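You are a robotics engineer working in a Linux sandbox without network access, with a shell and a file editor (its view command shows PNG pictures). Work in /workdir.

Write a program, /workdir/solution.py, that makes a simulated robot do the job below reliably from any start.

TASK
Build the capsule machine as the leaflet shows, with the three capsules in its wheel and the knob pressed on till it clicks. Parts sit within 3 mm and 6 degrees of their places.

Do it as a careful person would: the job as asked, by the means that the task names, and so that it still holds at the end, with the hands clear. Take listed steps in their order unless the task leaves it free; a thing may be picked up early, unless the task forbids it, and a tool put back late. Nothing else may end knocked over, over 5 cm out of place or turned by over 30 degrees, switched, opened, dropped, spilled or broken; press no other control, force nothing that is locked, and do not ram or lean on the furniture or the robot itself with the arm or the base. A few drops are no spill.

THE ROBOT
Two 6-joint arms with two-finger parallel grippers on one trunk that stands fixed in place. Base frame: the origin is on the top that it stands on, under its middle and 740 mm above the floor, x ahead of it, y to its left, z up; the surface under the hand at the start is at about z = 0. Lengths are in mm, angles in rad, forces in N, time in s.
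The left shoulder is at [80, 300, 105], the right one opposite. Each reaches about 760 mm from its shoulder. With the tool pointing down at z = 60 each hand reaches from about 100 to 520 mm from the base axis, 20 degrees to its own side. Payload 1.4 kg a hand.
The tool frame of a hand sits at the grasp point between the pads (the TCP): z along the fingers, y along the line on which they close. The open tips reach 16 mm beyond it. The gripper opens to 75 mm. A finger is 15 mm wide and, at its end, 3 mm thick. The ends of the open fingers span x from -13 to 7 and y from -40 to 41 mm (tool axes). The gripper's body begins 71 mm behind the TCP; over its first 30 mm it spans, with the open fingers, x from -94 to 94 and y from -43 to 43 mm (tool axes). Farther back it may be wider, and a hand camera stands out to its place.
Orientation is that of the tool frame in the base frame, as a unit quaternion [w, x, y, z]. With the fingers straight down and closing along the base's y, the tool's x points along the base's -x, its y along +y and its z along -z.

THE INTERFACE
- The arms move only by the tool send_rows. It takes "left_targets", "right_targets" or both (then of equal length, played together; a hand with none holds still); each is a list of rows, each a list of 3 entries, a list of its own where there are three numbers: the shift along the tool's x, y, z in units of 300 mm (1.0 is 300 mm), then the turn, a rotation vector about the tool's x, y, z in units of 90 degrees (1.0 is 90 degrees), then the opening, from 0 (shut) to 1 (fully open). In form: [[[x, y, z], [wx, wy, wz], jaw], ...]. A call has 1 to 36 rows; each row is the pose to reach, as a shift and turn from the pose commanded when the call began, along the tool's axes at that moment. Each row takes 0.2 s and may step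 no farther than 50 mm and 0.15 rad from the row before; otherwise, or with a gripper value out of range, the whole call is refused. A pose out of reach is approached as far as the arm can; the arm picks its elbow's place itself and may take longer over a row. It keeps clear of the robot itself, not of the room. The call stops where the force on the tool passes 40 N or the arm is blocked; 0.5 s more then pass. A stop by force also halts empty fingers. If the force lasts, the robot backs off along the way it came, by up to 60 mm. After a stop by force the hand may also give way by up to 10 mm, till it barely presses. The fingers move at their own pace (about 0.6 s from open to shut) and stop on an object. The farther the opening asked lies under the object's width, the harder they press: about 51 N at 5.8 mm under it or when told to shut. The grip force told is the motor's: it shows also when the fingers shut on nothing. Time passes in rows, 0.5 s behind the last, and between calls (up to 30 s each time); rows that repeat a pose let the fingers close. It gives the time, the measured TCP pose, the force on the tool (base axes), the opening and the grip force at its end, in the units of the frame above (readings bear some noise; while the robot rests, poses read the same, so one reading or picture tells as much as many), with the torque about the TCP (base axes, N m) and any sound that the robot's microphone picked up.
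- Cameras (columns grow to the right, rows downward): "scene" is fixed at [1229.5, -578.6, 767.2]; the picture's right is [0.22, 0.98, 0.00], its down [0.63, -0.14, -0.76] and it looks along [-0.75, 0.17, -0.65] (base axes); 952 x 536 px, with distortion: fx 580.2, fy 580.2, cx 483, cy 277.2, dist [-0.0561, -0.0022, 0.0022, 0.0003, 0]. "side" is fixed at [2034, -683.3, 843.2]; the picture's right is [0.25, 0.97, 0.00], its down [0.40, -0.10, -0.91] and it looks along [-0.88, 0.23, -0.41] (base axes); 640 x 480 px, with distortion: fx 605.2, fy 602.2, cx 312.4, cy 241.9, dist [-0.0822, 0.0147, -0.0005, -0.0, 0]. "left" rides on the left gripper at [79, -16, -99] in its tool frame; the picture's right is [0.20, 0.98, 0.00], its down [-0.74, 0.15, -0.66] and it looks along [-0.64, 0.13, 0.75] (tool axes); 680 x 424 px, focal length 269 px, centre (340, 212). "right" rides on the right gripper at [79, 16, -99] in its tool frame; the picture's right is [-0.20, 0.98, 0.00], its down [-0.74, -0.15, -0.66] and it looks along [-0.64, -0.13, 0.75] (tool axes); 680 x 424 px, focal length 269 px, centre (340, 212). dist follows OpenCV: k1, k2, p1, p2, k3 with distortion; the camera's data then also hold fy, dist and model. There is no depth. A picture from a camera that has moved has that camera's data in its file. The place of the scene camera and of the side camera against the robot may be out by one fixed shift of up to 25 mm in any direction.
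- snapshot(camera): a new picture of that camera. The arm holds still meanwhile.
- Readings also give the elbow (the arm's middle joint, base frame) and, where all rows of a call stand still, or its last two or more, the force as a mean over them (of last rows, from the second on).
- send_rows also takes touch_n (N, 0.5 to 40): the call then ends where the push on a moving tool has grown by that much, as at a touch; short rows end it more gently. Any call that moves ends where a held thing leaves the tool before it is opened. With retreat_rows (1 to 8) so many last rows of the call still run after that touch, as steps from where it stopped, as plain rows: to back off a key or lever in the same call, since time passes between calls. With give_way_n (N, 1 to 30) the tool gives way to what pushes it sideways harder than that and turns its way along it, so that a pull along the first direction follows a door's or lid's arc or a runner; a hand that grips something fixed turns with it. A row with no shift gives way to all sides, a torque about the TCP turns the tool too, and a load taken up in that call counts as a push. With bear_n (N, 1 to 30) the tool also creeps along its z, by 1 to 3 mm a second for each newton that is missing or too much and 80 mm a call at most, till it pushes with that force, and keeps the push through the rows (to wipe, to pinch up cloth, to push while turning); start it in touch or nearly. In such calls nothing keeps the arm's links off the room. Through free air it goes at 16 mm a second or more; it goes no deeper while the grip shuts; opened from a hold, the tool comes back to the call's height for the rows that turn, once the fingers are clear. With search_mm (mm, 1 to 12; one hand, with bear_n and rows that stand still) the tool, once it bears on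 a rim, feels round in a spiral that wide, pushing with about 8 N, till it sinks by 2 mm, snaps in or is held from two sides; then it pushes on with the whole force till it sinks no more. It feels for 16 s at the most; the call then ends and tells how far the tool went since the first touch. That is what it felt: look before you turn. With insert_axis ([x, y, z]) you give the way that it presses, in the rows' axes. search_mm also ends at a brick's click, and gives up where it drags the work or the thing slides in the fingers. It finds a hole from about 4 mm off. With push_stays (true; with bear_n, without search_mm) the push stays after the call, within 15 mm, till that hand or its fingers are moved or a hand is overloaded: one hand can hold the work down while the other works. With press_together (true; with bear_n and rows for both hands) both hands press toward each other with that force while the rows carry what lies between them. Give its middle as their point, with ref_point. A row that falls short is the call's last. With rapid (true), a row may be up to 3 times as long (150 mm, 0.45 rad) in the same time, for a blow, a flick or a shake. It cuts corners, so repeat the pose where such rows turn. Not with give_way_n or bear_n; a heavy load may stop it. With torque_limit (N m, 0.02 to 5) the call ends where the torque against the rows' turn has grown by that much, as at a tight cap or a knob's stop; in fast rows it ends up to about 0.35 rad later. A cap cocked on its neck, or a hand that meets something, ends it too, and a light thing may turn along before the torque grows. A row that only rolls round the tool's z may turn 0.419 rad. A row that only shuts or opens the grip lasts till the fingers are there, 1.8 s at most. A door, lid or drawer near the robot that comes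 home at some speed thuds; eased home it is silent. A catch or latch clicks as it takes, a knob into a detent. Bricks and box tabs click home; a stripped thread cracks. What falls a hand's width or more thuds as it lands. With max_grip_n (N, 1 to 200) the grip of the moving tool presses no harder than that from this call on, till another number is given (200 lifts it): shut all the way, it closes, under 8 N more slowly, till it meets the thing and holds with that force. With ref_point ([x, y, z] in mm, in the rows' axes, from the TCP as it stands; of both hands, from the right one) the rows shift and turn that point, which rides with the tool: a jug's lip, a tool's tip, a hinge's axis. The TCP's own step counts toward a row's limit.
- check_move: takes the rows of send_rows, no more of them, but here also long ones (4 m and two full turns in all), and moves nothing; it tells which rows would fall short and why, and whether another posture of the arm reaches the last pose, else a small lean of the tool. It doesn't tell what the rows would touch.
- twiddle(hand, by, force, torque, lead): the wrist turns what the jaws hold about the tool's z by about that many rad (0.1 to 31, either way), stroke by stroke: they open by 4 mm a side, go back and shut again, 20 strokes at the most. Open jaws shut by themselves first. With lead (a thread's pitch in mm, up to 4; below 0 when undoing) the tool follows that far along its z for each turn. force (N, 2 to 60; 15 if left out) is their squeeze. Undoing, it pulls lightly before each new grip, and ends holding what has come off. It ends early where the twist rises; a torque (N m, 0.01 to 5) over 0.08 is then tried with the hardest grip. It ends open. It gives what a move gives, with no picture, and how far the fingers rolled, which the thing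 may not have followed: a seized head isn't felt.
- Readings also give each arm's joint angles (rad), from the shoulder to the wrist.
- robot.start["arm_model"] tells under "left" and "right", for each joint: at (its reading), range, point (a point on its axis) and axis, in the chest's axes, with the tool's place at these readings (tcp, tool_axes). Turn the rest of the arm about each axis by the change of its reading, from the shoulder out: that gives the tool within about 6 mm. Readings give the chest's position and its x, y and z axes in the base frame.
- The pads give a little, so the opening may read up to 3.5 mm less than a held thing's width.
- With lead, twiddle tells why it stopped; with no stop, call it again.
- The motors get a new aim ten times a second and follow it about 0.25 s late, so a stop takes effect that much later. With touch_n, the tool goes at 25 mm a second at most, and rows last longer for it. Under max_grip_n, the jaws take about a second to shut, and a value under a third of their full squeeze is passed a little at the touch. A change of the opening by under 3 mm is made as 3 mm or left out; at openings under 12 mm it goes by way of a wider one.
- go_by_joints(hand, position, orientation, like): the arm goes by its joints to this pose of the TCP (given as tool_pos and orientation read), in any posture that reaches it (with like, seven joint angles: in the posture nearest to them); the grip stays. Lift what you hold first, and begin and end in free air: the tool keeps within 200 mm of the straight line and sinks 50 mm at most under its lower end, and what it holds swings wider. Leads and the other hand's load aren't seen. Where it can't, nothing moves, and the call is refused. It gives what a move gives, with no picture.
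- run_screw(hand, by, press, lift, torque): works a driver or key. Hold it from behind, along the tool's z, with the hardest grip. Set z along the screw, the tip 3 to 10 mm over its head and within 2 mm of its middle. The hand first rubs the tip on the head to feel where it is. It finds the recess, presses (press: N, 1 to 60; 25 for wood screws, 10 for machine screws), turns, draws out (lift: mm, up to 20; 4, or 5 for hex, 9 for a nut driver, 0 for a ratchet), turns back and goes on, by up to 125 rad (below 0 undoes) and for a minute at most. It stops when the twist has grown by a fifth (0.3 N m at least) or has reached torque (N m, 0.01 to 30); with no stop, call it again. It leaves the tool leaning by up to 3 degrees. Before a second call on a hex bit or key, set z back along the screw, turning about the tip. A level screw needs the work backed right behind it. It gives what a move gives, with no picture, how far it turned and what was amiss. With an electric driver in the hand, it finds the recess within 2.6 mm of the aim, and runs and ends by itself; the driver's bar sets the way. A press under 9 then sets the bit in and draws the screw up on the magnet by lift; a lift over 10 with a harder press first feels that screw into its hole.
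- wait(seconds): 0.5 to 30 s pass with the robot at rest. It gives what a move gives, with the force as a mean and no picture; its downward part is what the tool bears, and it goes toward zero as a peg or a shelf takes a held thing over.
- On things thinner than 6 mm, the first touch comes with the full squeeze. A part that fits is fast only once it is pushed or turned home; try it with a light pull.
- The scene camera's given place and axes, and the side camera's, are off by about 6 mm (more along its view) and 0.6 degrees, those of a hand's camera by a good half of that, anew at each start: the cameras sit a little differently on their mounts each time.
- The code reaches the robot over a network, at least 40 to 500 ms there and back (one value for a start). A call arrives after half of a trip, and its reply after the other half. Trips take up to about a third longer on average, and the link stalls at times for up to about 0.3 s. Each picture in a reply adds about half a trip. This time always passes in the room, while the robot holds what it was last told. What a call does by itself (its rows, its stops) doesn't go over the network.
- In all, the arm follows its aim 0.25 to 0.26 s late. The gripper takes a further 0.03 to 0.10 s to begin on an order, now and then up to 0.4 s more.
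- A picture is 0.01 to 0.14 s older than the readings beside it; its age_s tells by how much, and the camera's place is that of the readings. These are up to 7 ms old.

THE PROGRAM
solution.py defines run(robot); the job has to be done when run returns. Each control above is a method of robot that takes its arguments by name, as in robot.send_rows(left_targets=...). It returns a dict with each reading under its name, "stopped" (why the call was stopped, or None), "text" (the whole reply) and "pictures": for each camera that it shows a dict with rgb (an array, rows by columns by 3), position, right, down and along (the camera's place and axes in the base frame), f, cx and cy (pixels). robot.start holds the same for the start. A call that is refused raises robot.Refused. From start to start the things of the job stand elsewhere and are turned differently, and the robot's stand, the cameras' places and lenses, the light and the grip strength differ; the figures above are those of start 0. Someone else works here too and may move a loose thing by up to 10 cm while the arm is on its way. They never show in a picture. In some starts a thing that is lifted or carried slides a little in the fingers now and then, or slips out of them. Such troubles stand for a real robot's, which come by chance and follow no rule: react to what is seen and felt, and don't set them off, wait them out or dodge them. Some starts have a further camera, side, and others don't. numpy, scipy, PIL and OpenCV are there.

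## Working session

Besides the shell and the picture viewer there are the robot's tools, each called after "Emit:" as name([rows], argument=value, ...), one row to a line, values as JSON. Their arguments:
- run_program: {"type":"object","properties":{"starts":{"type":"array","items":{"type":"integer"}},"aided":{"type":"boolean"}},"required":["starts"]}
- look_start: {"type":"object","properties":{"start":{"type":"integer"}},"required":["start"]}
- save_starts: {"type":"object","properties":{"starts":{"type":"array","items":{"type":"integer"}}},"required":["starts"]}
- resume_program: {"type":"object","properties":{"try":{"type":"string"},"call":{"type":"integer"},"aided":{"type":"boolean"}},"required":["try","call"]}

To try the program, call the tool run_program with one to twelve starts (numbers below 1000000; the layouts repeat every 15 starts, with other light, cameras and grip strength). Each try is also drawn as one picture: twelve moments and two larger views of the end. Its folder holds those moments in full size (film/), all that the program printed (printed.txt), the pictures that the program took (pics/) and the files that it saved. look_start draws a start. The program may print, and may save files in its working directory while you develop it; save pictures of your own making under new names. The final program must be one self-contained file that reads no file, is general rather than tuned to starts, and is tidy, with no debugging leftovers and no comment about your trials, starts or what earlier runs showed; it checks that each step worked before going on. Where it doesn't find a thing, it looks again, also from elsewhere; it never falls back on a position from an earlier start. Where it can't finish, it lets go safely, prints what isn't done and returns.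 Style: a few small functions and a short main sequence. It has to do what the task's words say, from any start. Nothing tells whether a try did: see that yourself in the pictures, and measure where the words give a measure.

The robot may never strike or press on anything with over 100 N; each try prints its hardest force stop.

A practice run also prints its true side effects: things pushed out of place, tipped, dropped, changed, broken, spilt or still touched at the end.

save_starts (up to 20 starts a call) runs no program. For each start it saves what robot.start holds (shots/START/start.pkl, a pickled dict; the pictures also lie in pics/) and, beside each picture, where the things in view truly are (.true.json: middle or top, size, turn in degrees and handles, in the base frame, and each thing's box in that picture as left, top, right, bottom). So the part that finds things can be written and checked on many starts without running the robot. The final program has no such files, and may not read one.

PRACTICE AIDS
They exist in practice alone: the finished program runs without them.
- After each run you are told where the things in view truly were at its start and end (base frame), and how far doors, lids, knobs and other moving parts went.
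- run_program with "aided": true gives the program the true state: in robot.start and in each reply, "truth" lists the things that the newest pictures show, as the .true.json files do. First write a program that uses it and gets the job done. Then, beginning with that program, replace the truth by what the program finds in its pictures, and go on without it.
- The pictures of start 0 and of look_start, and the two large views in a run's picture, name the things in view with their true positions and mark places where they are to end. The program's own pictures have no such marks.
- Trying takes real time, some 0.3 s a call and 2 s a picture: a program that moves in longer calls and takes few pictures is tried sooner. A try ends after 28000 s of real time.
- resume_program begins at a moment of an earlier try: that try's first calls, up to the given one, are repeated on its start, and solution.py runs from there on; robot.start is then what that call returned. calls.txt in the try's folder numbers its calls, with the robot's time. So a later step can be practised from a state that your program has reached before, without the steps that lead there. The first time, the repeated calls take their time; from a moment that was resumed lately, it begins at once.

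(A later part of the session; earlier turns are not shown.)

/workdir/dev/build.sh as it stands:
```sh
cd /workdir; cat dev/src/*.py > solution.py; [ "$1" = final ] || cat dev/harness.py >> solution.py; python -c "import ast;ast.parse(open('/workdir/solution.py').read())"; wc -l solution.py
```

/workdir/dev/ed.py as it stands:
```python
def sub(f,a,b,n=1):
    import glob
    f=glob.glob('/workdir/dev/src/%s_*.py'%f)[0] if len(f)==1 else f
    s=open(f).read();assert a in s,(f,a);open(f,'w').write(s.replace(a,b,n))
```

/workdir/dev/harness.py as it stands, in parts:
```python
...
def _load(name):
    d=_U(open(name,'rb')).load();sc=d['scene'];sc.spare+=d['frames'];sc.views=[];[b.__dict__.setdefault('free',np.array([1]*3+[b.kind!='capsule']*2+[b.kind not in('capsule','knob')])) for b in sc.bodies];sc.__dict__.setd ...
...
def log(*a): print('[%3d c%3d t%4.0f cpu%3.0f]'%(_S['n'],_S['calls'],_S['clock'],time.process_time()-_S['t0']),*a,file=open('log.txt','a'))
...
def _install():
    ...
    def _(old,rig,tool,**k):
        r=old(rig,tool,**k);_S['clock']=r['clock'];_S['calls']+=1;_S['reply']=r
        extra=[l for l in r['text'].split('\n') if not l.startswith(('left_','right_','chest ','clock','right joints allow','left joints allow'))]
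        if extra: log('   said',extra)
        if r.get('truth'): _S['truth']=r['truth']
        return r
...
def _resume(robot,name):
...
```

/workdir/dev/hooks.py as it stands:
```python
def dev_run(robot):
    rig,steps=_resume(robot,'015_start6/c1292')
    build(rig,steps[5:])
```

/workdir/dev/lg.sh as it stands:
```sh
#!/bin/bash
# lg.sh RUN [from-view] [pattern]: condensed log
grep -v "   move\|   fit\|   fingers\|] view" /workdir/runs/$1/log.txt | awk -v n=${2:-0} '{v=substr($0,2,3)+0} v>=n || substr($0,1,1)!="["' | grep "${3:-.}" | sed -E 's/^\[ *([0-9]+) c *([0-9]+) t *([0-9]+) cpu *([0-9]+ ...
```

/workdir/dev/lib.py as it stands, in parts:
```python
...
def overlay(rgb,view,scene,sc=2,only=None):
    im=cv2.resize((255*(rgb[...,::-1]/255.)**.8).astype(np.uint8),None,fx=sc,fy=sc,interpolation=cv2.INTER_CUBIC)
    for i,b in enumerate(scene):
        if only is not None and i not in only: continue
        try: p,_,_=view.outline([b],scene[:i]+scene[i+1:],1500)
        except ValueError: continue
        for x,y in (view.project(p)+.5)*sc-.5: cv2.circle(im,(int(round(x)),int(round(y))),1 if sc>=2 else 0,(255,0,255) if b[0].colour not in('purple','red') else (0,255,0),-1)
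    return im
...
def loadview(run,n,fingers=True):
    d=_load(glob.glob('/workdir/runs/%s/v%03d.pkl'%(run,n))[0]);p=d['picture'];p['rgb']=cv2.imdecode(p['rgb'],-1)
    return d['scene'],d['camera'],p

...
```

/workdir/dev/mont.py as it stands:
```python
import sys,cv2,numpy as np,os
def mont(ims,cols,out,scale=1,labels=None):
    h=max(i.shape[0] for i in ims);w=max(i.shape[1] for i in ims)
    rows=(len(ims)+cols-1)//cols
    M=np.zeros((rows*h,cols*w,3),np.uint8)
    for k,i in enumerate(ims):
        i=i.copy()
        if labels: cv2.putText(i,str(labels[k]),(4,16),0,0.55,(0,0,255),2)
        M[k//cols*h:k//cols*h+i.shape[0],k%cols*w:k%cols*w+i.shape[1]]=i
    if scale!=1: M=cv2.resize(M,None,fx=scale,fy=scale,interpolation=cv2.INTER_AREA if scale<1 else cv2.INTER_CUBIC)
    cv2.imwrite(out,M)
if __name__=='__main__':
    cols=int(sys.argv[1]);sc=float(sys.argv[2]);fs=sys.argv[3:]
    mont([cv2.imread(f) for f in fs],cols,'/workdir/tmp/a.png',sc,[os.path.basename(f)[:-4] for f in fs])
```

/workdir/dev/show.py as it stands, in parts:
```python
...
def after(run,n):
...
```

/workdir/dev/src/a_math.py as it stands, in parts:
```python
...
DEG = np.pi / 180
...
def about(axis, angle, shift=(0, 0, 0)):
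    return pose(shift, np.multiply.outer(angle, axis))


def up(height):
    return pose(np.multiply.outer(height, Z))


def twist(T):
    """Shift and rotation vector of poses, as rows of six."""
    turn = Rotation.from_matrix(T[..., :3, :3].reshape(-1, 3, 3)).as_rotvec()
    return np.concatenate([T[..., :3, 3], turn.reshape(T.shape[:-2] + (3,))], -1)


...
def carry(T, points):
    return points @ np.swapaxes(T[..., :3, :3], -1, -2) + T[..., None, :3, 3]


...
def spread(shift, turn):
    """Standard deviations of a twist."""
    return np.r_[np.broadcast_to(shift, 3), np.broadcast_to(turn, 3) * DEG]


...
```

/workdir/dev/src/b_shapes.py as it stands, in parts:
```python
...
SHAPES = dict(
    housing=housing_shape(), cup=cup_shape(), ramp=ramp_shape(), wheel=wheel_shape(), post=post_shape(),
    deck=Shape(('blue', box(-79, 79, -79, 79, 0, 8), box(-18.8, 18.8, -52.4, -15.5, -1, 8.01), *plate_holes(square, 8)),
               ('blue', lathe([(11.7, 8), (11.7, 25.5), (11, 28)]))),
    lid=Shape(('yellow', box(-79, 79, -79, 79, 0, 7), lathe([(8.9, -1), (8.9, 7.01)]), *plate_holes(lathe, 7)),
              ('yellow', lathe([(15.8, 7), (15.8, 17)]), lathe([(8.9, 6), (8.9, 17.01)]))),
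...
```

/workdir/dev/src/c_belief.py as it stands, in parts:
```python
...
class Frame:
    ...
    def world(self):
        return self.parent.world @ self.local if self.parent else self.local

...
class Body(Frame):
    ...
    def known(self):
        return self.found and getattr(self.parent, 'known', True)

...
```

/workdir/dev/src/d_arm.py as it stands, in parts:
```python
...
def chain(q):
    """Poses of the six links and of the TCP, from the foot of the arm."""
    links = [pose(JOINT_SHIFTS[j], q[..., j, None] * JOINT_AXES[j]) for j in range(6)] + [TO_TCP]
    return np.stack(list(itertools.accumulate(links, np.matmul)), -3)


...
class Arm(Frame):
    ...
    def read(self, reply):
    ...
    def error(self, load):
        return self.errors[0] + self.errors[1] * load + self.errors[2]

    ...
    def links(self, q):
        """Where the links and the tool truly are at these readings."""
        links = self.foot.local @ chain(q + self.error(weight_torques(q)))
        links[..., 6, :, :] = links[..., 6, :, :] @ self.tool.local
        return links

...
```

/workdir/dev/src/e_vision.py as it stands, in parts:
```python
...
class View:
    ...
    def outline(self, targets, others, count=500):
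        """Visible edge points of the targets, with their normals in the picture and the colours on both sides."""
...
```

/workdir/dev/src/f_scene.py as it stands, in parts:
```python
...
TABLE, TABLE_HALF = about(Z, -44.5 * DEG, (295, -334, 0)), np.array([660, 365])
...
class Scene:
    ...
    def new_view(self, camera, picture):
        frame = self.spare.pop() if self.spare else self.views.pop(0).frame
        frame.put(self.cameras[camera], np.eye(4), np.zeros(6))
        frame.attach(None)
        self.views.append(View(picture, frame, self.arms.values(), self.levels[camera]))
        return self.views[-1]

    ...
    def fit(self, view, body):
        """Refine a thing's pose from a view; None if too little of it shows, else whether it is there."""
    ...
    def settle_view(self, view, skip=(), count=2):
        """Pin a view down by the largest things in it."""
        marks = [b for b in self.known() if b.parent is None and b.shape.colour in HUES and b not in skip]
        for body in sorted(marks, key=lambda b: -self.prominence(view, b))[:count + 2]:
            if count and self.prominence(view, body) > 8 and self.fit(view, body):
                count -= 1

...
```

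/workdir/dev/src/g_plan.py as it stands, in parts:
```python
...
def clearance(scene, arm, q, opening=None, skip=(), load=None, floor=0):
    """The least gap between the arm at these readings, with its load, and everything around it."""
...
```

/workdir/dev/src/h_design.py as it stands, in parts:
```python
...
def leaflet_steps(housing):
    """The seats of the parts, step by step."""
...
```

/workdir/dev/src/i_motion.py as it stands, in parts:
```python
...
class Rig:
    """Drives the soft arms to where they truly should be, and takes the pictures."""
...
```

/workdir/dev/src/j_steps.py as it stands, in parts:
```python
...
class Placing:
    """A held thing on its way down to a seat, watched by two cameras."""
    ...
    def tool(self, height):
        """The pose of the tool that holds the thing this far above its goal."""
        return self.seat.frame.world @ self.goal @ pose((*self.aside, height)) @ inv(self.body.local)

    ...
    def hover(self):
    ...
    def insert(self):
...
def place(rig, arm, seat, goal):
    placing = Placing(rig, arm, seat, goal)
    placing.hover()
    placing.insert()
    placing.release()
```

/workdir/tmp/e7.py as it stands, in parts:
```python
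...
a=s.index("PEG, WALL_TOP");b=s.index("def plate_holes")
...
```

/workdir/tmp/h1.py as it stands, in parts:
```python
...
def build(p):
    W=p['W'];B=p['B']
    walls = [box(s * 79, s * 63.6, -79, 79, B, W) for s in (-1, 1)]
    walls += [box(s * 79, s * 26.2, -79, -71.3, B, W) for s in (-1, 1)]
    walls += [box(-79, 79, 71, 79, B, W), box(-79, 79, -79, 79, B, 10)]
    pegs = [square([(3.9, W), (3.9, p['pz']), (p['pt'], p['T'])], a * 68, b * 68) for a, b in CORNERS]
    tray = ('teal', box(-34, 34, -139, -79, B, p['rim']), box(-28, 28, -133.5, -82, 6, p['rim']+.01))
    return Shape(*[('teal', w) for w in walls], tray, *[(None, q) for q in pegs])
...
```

Emit:
resume_program(try="015_start6", call=1292, aided=true)

```text
start 6: the program ran to its end; ended at 2056 s after 138 calls; force stops 0; side effects: caps pane is still touched; picture: runs/016_start6/film.png
truly, at the start (base frame, mm): machine housing middle [408.0, -230.0, 54.0], turned 140.0 degrees; capsule ramp middle [340.0, -41.0, 20.0], turned 151.0 degrees; catch cup middle [207.0, 82.0, 14.0], turned -138.0 degrees; deck plate middle [502.0, -441.0, 14.0], turned 133.0 degrees; dosing wheel middle [648.0, -659.0, 59.0], turned -91.0 degrees; prize capsule middle [729.0, -432.0, 15.0], turned 101.0 degrees; prize capsule middle [463.0, -568.0, 15.0], turned -141.0 degrees; prize capsule middle [549.0, -587.0, 15.0], turned -113.0 degrees; grooved post middle [261.0, -22.0, 47.0], turned 143.0 degrees; window pane middle [253.0, -92.0, 52.0], turned 140.0 degrees; grooved post middle [90.0, 13.0, 47.0], turned 133.0 degrees; window pane middle [221.0, -130.0, 52.0], turned 140.0 degrees; grooved post middle [35.0, -149.0, 47.0], turned 141.0 degrees; window pane middle [188.0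, -169.0, 52.0], turned 140.0 degrees; grooved post middle [135.0, 46.0, 47.0], turned 120.0 degrees; window pane middle [156.0, -207.0, 52.0], turned 140.0 degrees
truly, at the end (base frame, mm): machine housing middle [412.0, -229.0, 54.0], turned 139.0 degrees; capsule ramp middle [422.0, -219.0, 30.0], turned 139.0 degrees; catch cup middle [463.0, -171.0, 20.0], turned 139.0 degrees; deck plate middle [393.0, -251.0, 86.0], turned 139.0 degrees; dosing wheel middle [393.0, -251.0, 139.0], turned -51.0 degrees; prize capsule middle [729.0, -432.0, 15.0], turned 101.0 degrees; prize capsule middle [421.0, -274.0, 95.0], turned 38.0 degrees; prize capsule middle [362.0, -272.0, 95.0], turned -37.0 degrees; grooved post middle [489.0, -245.0, 127.0], turned 49.0 degrees; window pane middle [437.0, -208.0, 206.0], turned 139.0 degrees; grooved post middle [399.0, -347.0, 127.0], turned -41.0 degrees; window pane middle [221.0, -130.0, 52.0], turned 140.0 degrees; grooved post middle [297.0, -258.0, 127.0], turned 140.0 degrees; window pane middle [188.0, -168.0, 52.0], turned 140.0 degrees; grooved post middle [386.0, -155.0, 127.0], turned 49.0 degrees; window pane middle [156.0, -206.0, 52.0], turned 140.0 degrees
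```

```bash
cd /workdir; dev/lg.sh 016_start6 0 "TROUBLE\|PLAN\|RELEASE\|GRASP\|Error\|said\|SINK\|pane" | head -40
```

```text
288,1293 PLAN post0 right merit 48 tilt 24 grip [ 0. 0. 66.] to housing 68.0 -68.0 80.0 0 0 180.0
292,1311 GRASP off 0.8 -0.2 1.2 0 0.1 0.3 -> 1.1 0 1.1 0.1 0.1 0.1 open 21.3 51.4
301,1342 SINK post 0.3 0 -0.3 0.1 -0.1 0 | m28 
305,1350 RELEASE post -0.4 0.4 -0.3 0.2 0.2 1.0 | m28 TRUE -0.2 0.8 0 yaw 0
306,1351 PLAN post1 right merit 48 tilt 24 grip [ 0. 0. 66.] to housing -68.0 68.0 80.0 0 0 90.0
310,1370 GRASP off 0 0.6 0.6 0.1 0 0.2 -> 0 0.1 0 -0.3 0 0.2 open 21.3 50.7
311,1374 said ['the right forearm leant on something, up to 14 N', 'stops so far: 1', 'stopped in row 9 (right hand): the arm was blocked; the command
311,1375 said ['stops so far: 1']
311,1375 TROUBLE the right arm was stopped: stopped in row 9 (right hand): the arm was blocked; the commanded pose is now the measured one
311,1376 said ['stops so far: 1']
311,1377 said ['stops so far: 1']
312,1378 PLAN post1 right merit 56 tilt 23 grip [-0. 1. 65.] to housing -68.0 68.0 80.0 0 0 90.0
312,1379 said ['stops so far: 1']
312,1380 said ['stops so far: 1']
312,1381 said ['stops so far: 1']
314,1384 said ['stops so far: 1']
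316,1387 said ['stops so far: 1']
316,1388 said ['stops so far: 1']
316,1389 said ['stops so far: 1']
316,1390 said ['stops so far: 1']
316,1391 said ['stops so far: 1']
316,1392 said ['stops so far: 1']
316,1393 said ['stops so far: 1']
316,1393 SINK post -0.4 -1.4 -0.1 -0.1 0.1 -0.2 | m28 
318,1396 said ['stops so far: 1']
318,1397 said ['stops so far: 1']
318,1398 said ['stops so far: 1']
318,1399 said ['stops so far: 1']
320,1401 RELEASE post 0.3 -1.7 -0.9 -1.1 0.1 0.1 | m28 TRUE -0.4 -0.4 0 yaw 0
320,1401 ADVANCE pane
321,1402 PLAN pane0 left merit 37 tilt 56 grip [20. 0. 66.] to housing 0 -68.0 108.0 0 0 0
321,1403 said ['stops so far: 1']
321,1404 said ['stops so far: 1']
321,1405 said ['stops so far: 1']
321,1406 said ['stops so far: 1']
322,1408 said ['stops so far: 1']
322,1409 said ['stops so far: 1']
322,1410 said ['stops so far: 1']
322,1411 said ['stops so far: 1']
322,1412 said ['stops so far: 1']
```

```bash
cd /workdir && sed -i "s/'right joints allow','left joints allow'/'right joints allow','left joints allow','stops so far'/" dev/harness.py; cat > dev/L.sh <<'EOF'
#!/bin/bash
awk -v a=$2 -v b=$3 '{v=substr($0,2,3)+0} v>=a && v<=b' /workdir/runs/$1/log.txt | grep "${4:-.}" | grep -v "\['stops so" | sed -E 's/^\[[^]]*\] +//; s/ +/ /g; s/-0\.0/0/g' | cut -c1-${W:-130}
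EOF
chmod +x dev/L.sh; dev/L.sh 016_start6 321 340 "pane\|TROUBLE\|said" | head -30; dev/L.sh 016_start6 310 312 "move"; python - <<'EOF'
exec(open('/workdir/dev/lib.py').read())
sc=_load('/workdir/runs/016_start6/v312.pkl')['scene'];a=sc.arms['right'];print(a.tool.world[:3,3],a.q/DEG,sc.arms['left'].tool.world[:3,3],sc.arms['left'].q/DEG)
print(clearance(sc,a,a.q[None],load=a.held),clearance(sc,a,a.q[None],load=a.held,skip=[sc.arms['left']]))
EOF
python dev/show.py 016_start6 2 1.0 312:300,0,680,424 322o 327o 328o
```

```text
PLAN pane0 left merit 37 tilt 56 grip [20. 0. 66.] to housing 0.0 -68.0 108.0 0.0 0.0 0.0
fit v322 pane0 True q0.69 n79 s2.6 | 0.0 1.2 -0.2 -0.2 0.1 -0.6
fit v323 pane0 True q0.73 n81 s1.1 | 0 0.5 0.1 0.1 0.0 0
fit v324 pane0 True q0.75 n96 s1.8 | 0.2 0.5 0.2 0.0 0 0.0
fit v325 pane0 True q0.70 n118 s2.0 | 0.2 0.5 0.2 0.2 0.0 0.0
fit v326 pane0 True q0.76 n181 s1.5 | 1.9 -0.5 0.3 -0.4 1.3 -0.8
TROUBLE the left arm is held up
ADVANCE pane
PLAN pane0 left merit 44 tilt 54 grip [16. 0. 65.] to housing 0.0 -68.0 108.0 0.0 0.0 0.0
TROUBLE the left arm is held up
move r 45 to [ 95. 14. 111.] miss [ 0.3 -1.9 -1. ] [-0.2 -0.2 0.4 0. -0.1 -0.2] F [-0. 0. -2.] open 21.3
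move r 40 to [ 210. -175. 528.] miss [-1.9 0.6 3.6] [ 0.8 -0.3 0. -0.7 0.4 0. ] F [-1. -0. -5.] open 21.3
move l 40 to [336. -53. 176.] miss [ 7. -1.2 1. ] [ 0.7 1.2 -1. -0.4 0.6 0.1] F [ 1. -1. -2.] open 75.0
move r 431 to [ 406. -345. 189.] miss [ 0. 2.1 -2.3] [ 0.3 0.2 0.3 -0.1 -0.1 -0. ] F [-1. 0. 1.] open 21.3
move l 119 to [ 324. -171. 188.] miss [ 4.1 -2.4 0.2] [ 0.4 1. -0.8 -0.4 0.7 -0.9] F [-2. 2. -2.] open 75.0
[ 207.8  -175.03  532.09] [ 32.09 -27.22  54.2   66.   -12.82 -13.29] [342.59 -53.72 176.92] [-42.51  -6.07 126.51  -9.4   15.52 -70.7 ]
[40.] [40.]Traceback (most recent call last):
  File "/workdir/dev/show.py", line 21, in <module>
    if o: sc,v,rgb=after(run,n);K=known(sc,v);im=overlay(rgb,v,K+v.hands,scale,range(len(K))) if 1 else 0
                   ~~~~~^^^^^^^
  File "/workdir/dev/show.py", line 5, in after
    sc,cam,p=loadview(run,n);v=sc.new_view(cam,p)
             ~~~~~~~~^^^^^^^
  File "<string>", line 56, in loadview
IndexError: list index out of range
```

View /workdir/tmp/a.png

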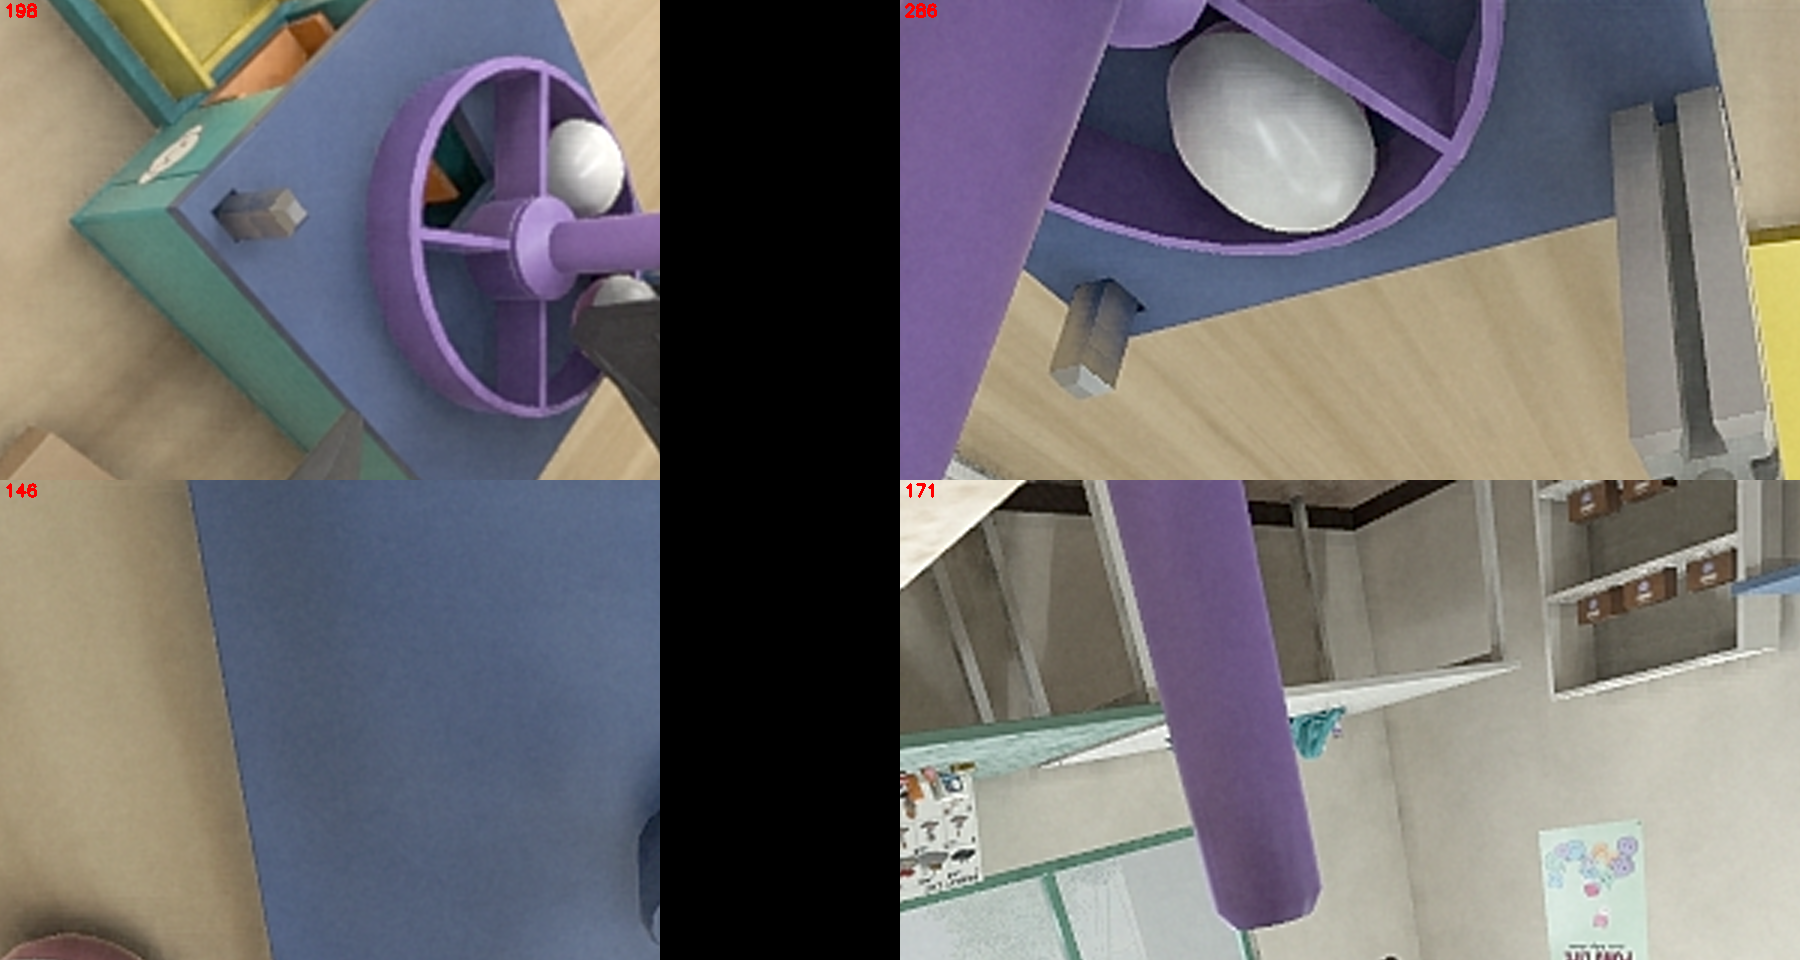

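```bash
cd /workdir && ls runs/016_start6/film | tr '\n' ' '; python - <<'EOF'
exec(open('/workdir/dev/show.py').read().split("if __name__")[0])
a=loadview('016_start6',312)[2]['rgb'][:424,200:880,::-1];b=cv2.imread('/workdir/start0/pics/000_side.png')[:424]
sc,v,rgb=after('016_start6',326);K=known(sc,v);c=overlay(rgb,v,K+v.hands,1,range(len(K)));d=loadview('016_start6',327)[2]['rgb'][:424,200:880,::-1]
mont([a,b,c,d],2,'/workdir/tmp/a.png',1,[312,0,326,327])
EOF
dev/L.sh 016_start6 326 328 "move\|said"
```

```text
00_1419s.png 01_1497s.png 02_1577s.png 03_1660s.png 04_1749s.png 05_1842s.png 06_1875s.png 07_1944s.png 08_1982s.png 09_2010s.png 10_2050s.png 11_2056s.png move r 37 to [ 405. -345. 235.] miss [ 2.4 -0.3 1.9] [-0. -0.2 -0. -0.7 -0. 0.1] F [-3. 0. -3.] open 33.3
```

View /workdir/tmp/a.png

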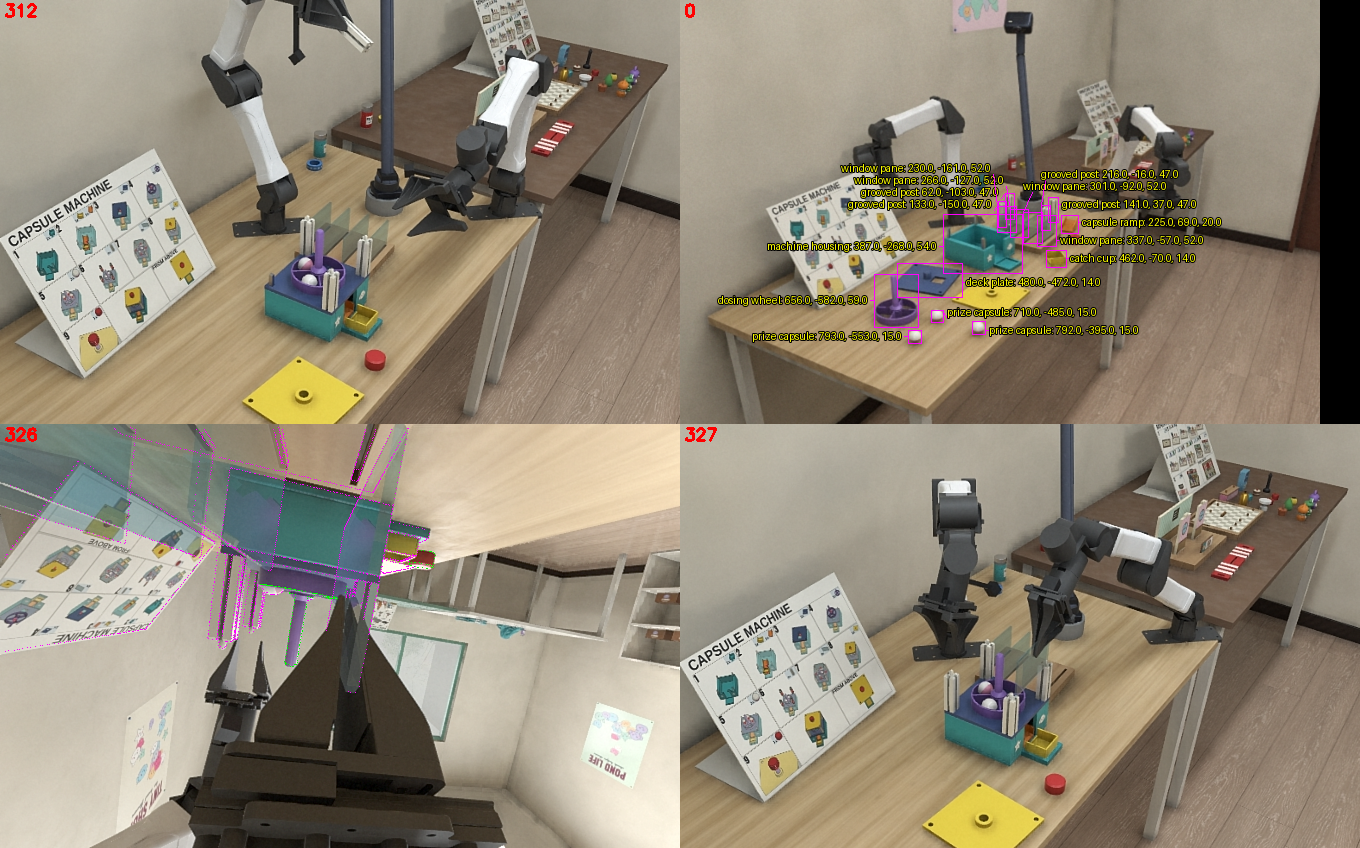

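```bash
cd /workdir && cat > tmp/rp.py <<'EOF'
exec(open('/workdir/dev/lib.py').read())
class Stop(Exception): pass
def replay_path(run,n,kind,seatxy,drop=0,yaw=0):
    sc,cam,p=loadview(run,n);rig=Rig.__new__(Rig);rig.scene=sc;arm=sc.arms[cam]
    for b in sc.bodies: b.shape=SHAPES[b.kind]
    v=sc.new_view(cam,p);sc.settle_view(v,[arm.held]);sc.fit(v,arm.held)
    seat=[s for st in leaflet_steps(sc.housing) for s in st if s.kind==kind and np.allclose(s.place[:2,3],seatxy)][0]
    P=[]
    def follow(a,path,*k): P.append((a,path));raise Stop
    rig.follow=follow
    try: Placing(rig,arm,seat,seat.place@up(drop)@about(Z,yaw*DEG)).hover()
    except Stop: pass
    return sc,*P[0]
sc,a,path=replay_path('016_start6',311,'post',(-68,68),0,90)
for q in path[::8]:
    c,r=a.outline(a.links(q));t=carry(inv(TABLE),c);print((q/DEG).round(),a.links(q)[6][:3,3].round(),'wall %.0f mast %.0f'%((t[:,1]-r).min()+365,(norm(c[:,:2],axis=1)-r).min()),clearance(sc,a,q[None],load=a.held))
sc,a,path=replay_path('016_start6',326,'pane',(0,-68),28,0);print(a.hand,(path[-1]/DEG).round(1),a.links(path[-1])[6][:3,3])
s=_load('/workdir/runs/016_start6/v327.pkl')['scene'].arms['left'];print((s.q/DEG).round(1),s.sag/DEG,s.band/DEG,s.error(s.load)/DEG)
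EOF
python tmp/rp.py; tail -12 runs/016_start6/calls.txt | tr '\n' ';'
```

```text
[ 78.   1. 106.  59. -23. -53.] [ 95.  12. 110.] wall 185 mast 32 [10.75]
[ 69. -11.  94.  59. -22. -44.] [148.  28. 244.] wall 154 mast 72 [40.]
[ 61. -21.  85.  58. -20. -36.] [184. -14. 357.] wall 111 mast 104 [40.]
[ 52. -29.  79.  57. -16. -28.] [197. -77. 433.] wall 75 mast 143 [40.]
[ 44. -35.  76.  57. -13. -20.] [ 200. -135.  474.] wall 41 mast 180 [40.]
[ 35. -38.  75.  57.  -9. -12.] [ 206. -177.  487.] wall 28 mast 208 [34.77]
[ 27. -38.  75.  58.  -5.  -4.] [ 228. -204.  478.] wall 36 mast 236 [40.]
[ 18. -33.  77.  60.  -0.   4.] [ 271. -226.  447.] wall 66 mast 253 [40.]
[ 10. -24.  79.  63.   4.  13.] [ 328. -254.  390.] wall 104 mast 257 [40.]
[  1. -10.  81.  67.   8.  23.] [ 383. -298.  298.] wall 157 mast 242 [40.]
left [-55.6  47.7  23.2  49.8  -9.9 -12.9] [ 430.5  -186.89  236.86]
[-55.4  51.2  18.3  50.6 -10.  -12.6] [-0.42 -0.62  0.58 -1.52 -1.2   0.52] [0.57 0.24 0.92 1.38 0.92 0.73] [-0.43  1.11 -0.37  4.19 -2.53  1.06]
1419 2034.2 s snapshot;1420 2035.3 s send_rows;1421 2036.3 s send_rows;1422 2039.0 s send_rows;1423 2039.0 s snapshot;1424 2043.9 s send_rows;1425 2048.1 s send_rows;1426 2048.9 s go_by_joints;1427 2050.3 s send_rows;1428 2050.4 s snapshot;1429 2054.9 s send_rows;1430 2055.7 s go_by_joints;
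```

```bash
cd /workdir && cat > tmp/e8.py <<'EOF'
import sys;sys.path.insert(0,'/workdir/dev')
from ed import sub
sub('d',"-1.536, 0.30, -1.536","-1.536, 0.52, -1.536")
sub('g',"+ TABLE_HALF[1] + 15 - sizes)","+ TABLE_HALF[1] - 75 - sizes)")
sub('g',"merit -= 12 * np.maximum(0.95 - q[:, 0, 2], 0)","merit -= 12 * np.maximum(0.95 - q[..., 2].min(1), 0)")
sub('g',"""        return tight.max(1) + 2 * tight.mean(1) + 5 * hit.max(1) + 4 * (length - norm(goal - arm.q))
""","""        heights = chain(path)[..., 6, 2, 3]
        lofty = np.maximum(heights - np.linspace(heights[:, 0], heights[:, -1], 26, axis=1), 0).mean(1)
        return (tight.max(1) + 2 * tight.mean(1) + 5 * hit.max(1) + 4 * (length - norm(goal - arm.q))
                + lofty / (8 if arm.held else 30))
""")
sub('i',"if free and np.abs(path[-1] - arm.q).max() > 3 * DEG:","if free and norm(twist(inv(arm.tool.world) @ arm.links(path[-1])[6]) / spread(22, 7)) > 1:")
EOF
python tmp/e8.py; cat > dev/hooks.py <<'EOF'
def dev_run(robot):
    rig,steps=_resume(robot,'016_start6/c1401')
    build(rig,steps[6:])
EOF
bash dev/build.sh
```

```text
1783 solution.py
```

Emit:
resume_program(try="016_start6", call=1401, aided=true)

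```text
start 6: the program ran to its end; ended at 2353 s after 260 calls; force stops 0; side effects: caps pane is still touched; picture: runs/017_start6/film.png
truly, at the start (base frame, mm): machine housing middle [408.0, -230.0, 54.0], turned 140.0 degrees; capsule ramp middle [340.0, -41.0, 20.0], turned 151.0 degrees; catch cup middle [207.0, 82.0, 14.0], turned -138.0 degrees; deck plate middle [502.0, -441.0, 14.0], turned 133.0 degrees; dosing wheel middle [648.0, -659.0, 59.0], turned -91.0 degrees; prize capsule middle [729.0, -432.0, 15.0], turned 101.0 degrees; prize capsule middle [463.0, -568.0, 15.0], turned -141.0 degrees; prize capsule middle [549.0, -587.0, 15.0], turned -113.0 degrees; grooved post middle [261.0, -22.0, 47.0], turned 143.0 degrees; window pane middle [253.0, -92.0, 52.0], turned 140.0 degrees; grooved post middle [90.0, 13.0, 47.0], turned 133.0 degrees; window pane middle [221.0, -130.0, 52.0], turned 140.0 degrees; grooved post middle [35.0, -149.0, 47.0], turned 141.0 degrees; window pane middle [188.0, -169.0, 52.0], turned 140.0 degrees; grooved post middle [135.0, 46.0, 47.0], turned 120.0 degrees; window pane middle [156.0, -207.0, 52.0], turned 140.0 degrees
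truly, at the end (base frame, mm): machine housing middle [478.0, -233.0, 54.0], turned 117.0 degrees; capsule ramp middle [490.0, -227.0, 30.0], turned 117.0 degrees; catch cup middle [546.0, -198.0, 20.0], turned 118.0 degrees; deck plate middle [452.0, -247.0, 86.0], turned 117.0 degrees; dosing wheel middle [452.0, -247.0, 139.0], turned -73.0 degrees; prize capsule middle [729.0, -432.0, 15.0], turned 101.0 degrees; prize capsule middle [469.0, -278.0, 95.0], turned 16.0 degrees; prize capsule middle [415.0, -255.0, 95.0], turned -60.0 degrees; grooved post middle [542.0, -276.0, 127.0], turned 28.0 degrees; window pane middle [439.0, -199.0, 215.0], turned 141.0 degrees; grooved post middle [503.0, -382.0, 11.0], turned -43.0 degrees; window pane middle [221.0, -130.0, 52.0], turned 140.0 degrees; grooved post middle [359.0, -218.0, 127.0], turned 118.0 degrees; window pane middle [188.0, -169.0, 52.0], turned 140.0 degrees; grooved post middle [480.0, -156.0, 127.0], turned 27.0 degrees; window pane middle [156.0, -207.0, 52.0], turned 140.0 degrees
```

```bash
cd /workdir && dev/lg.sh 017_start6 0 "TROUBLE\|PLAN\|RELEASE\|GRASP\|said\|SINK\|WATCH" | head -16; dev/L.sh 017_start6 326 331 "move\|fit" | head -34
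```

```text
321,1402 PLAN pane0 right merit 35 tilt 40 grip [ 0. 0. 66.] to housing 0 -68.0 80.0 0 0 0
325,1418 GRASP off 0.6 0.6 0 -0.3 -0.1 0.2 -> 0.1 0.1 0.4 -0.2 -0.1 0.2 open 3.3 50.8
328,1427 WATCH pane 1.7 -0.2 87.6 -0.5 -3.9 0.9 | m84 TRUE -2.7 -0.1 83.0 yaw 1.0
330,1432 WATCH pane -2.0 1.7 91.9 0.2 0.2 -0.5 | m84 TRUE -4.0 1.4 92.0 yaw -1.0
332,1439 WATCH pane 0.4 0.4 90.9 0.2 -0.3 0 | m84 TRUE -1.3 -0.2 91.0 yaw 0
332,1454 SINK pane 0.7 -0.1 -1.5 0.2 0.1 0.1 | m84 
334,1456 TROUBLE the pane does not show in the hand
334,1456 WATCH pane -0.2 0 -0.4 -0.1 0.1 0 | m84 TRUE -1.3 -0.2 0 yaw 0
335,1459 PLAN pane0 right merit 53 tilt 40 grip [-1. -0. 65.] to housing -68.0 0 80.0 0 0 90.0
337,1465 WATCH pane 4.1 -6.0 106.0 -0.4 -0.7 -2.4 | m84 TRUE 2.8 -4.3 105.0 yaw -3.0
339,1472 WATCH pane 0.9 -1.0 90.8 -0.2 -0.3 -0.1 | m84 TRUE -0.2 1.0 90.0 yaw -1.0
339,1482 SINK pane -1.5 4.2 82.0 1.2 0.6 -0.2 | m84 
341,1484 WATCH pane -3.9 3.6 83.2 1.4 1.2 0.1 | m84 TRUE -3.4 3.5 82.0 yaw -1.0
343,1487 WATCH pane -2.7 4.9 94.5 2.0 1.1 -0.1 | m84 TRUE -2.6 4.2 93.0 yaw -1.0
345,1492 WATCH pane -0.9 1.2 92.9 0.1 0.2 0 | m84 TRUE -1.4 2.6 93.0 yaw -1.0
347,1496 WATCH pane 0.6 1.3 90.8 0.2 -0.2 -0.1 | m84 TRUE 0 2.4 90.0 yaw -1.0
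fit v326 housing True q0.68 n97 s1.5 | -1.1 0.5 0.1 0.0 0.1 -0.1
fit v326 lid False q0.38 n92 s1.5 | 0.0 0 0.0 0.0 0.0 0
fit v326 knob True q0.68 n45 s1.3 | 0.1 -0.4 -0.5 -0.1 0.0 0
fit v326 pane0 True q0.70 n156 s2.3 | 1.6 -0.7 -1.0 0.3 3.4 1.0
move r 249 to [ 447. -203. 233.] miss [-0.5 2.3 -0.5] [ 0.3 0.1 -0. 0.1 -0.1 0.2] F [-4. -1. -4.] open 3.3
move l 506 to [458. -94. 152.] miss [-3. 0.3 -2.6] [-0.1 -0.4 0.6 0.9 -0.2 0.2] F [2. 1. 1.] open 75.0
fit v327 lid True q0.85 n177 s0.6 | -0.3 -0.9 0.6 0 -0.2 -0.2
fit v327 housing True q0.60 n159 s0.3 | -0.4 0.3 0.1 0.0 0 0.1
fit v327 pane0 True q0.67 n151 s2.5 | 0.5 -0.2 2.5 -0.9 -3.0 0.3
fit v328 housing True q0.67 n200 s0.9 | 0.7 0.9 -1.6 -0.1 0 -0.1
fit v328 lid True q0.87 n148 s1.1 | 0.2 0.1 -0.1 0.0 0 0.0
fit v328 pane0 True q0.84 n108 s1.8 | -1.5 0.1 -0.4 -0.2 -0.6 0.2
move r 5 to [ 444. -198. 237.] miss [ 0. 1.5 -2.1] [-0.1 0.2 0.1 -0.1 -0.8 -0.1] F [3. 1. 2.] open 3.3
move r 2 to [ 444. -198. 237.] miss [ 1.6 -1.1 0.6] [-0.1 0. -0.1 -0.2 0.3 0.1] F [ 1. -0. -1.] open 3.3
move r 2 to [ 444. -198. 237.] miss [-0.1 -0.4 0. ] [ 0. 0. -0.1 0.2 0.2 0.3] F [ 2. -0. 0.] open 3.3
fit v329 lid True q0.84 n166 s1.9 | 2.5 2.8 -0.7 0.2 -0.2 0.2
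fit v329 pane0 True q0.72 n151 s1.0 | 0.2 0 0.2 0.1 0.2 0
fit v330 housing True q0.67 n195 s1.3 | 0.2 0.1 -0.2 0.0 0 0
fit v330 lid True q0.87 n148 s1.5 | 0.1 0.1 -0.3 0.0 0.0 0.0
fit v330 pane0 True q0.84 n101 s1.4 | -0.3 -0.2 -0.6 0 -0.3 0.0
move r 2 to [ 444. -198. 237.] miss [-1.9 -0.6 1.7] [ 0.1 -0.5 0.3 0. 0.1 0. ] F [4. 1. 2.] open 3.3
move r 3 to [ 444. -198. 237.] miss [-0.9 -0.6 1.7] [-0.1 -0.5 0.3 -0.3 -0.2 -0.2] F [-3. -2. -3.] open 3.3
move r 2 to [ 444. -198. 237.] miss [ 1.4 1.5 -3.9] [ 0.1 0.6 0.1 -0.1 -0. 0.1] F [-3. -2. -5.] open 3.3
move r 4 to [ 444. -198. 237.] miss [ 0.9 0. -1.3] [-0.1 0.2 0.1 -0.1 -0. 0.1] F [ 1. -0. -1.] open 3.3
move r 2 to [ 444. -198. 237.] miss [-0.1 0. -0.6] [-0. 0.1 -0.1 0.1 -0. 0.1] F [ 1. -0. -2.] open 3.3
fit v331 lid True q0.83 n180 s1.3 | 0.2 -0.9 1.4 -0.1 -0.1 -0.1
fit v331 pane0 True q0.70 n151 s1.0 | 0.2 0 0.2 0.0 0.2 -0.1
```

```bash
cd /workdir && dev/L.sh 017_start6 333 334 "fit"; python dev/show.py 017_start6 2 1.0 333 334 331 332
```

```text
fit v333 lid True q0.61 n220 s0.6 | 0.2 1.6 -1.5 0.1 0.2 0.2
fit v333 housing True q0.63 n100 s2.4 | -0.4 0 -0.1 0.1 0.1 0.0
fit v333 pane0 None q0.00 n2 s0.0 | 0.0 0.0 0.0 0 0 0.0
fit v334 housing True q0.67 n171 s1.0 | 0.0 0.0 0.0 0.0 0.0 0
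fit v334 lid True q0.87 n148 s1.2 | 0.1 0.0 0 0.0 0 0.0
fit v334 pane0 None q0.65 n13 s0.3 | 0.0 0.1 0.1 -0.1 -0.1 0.0
```

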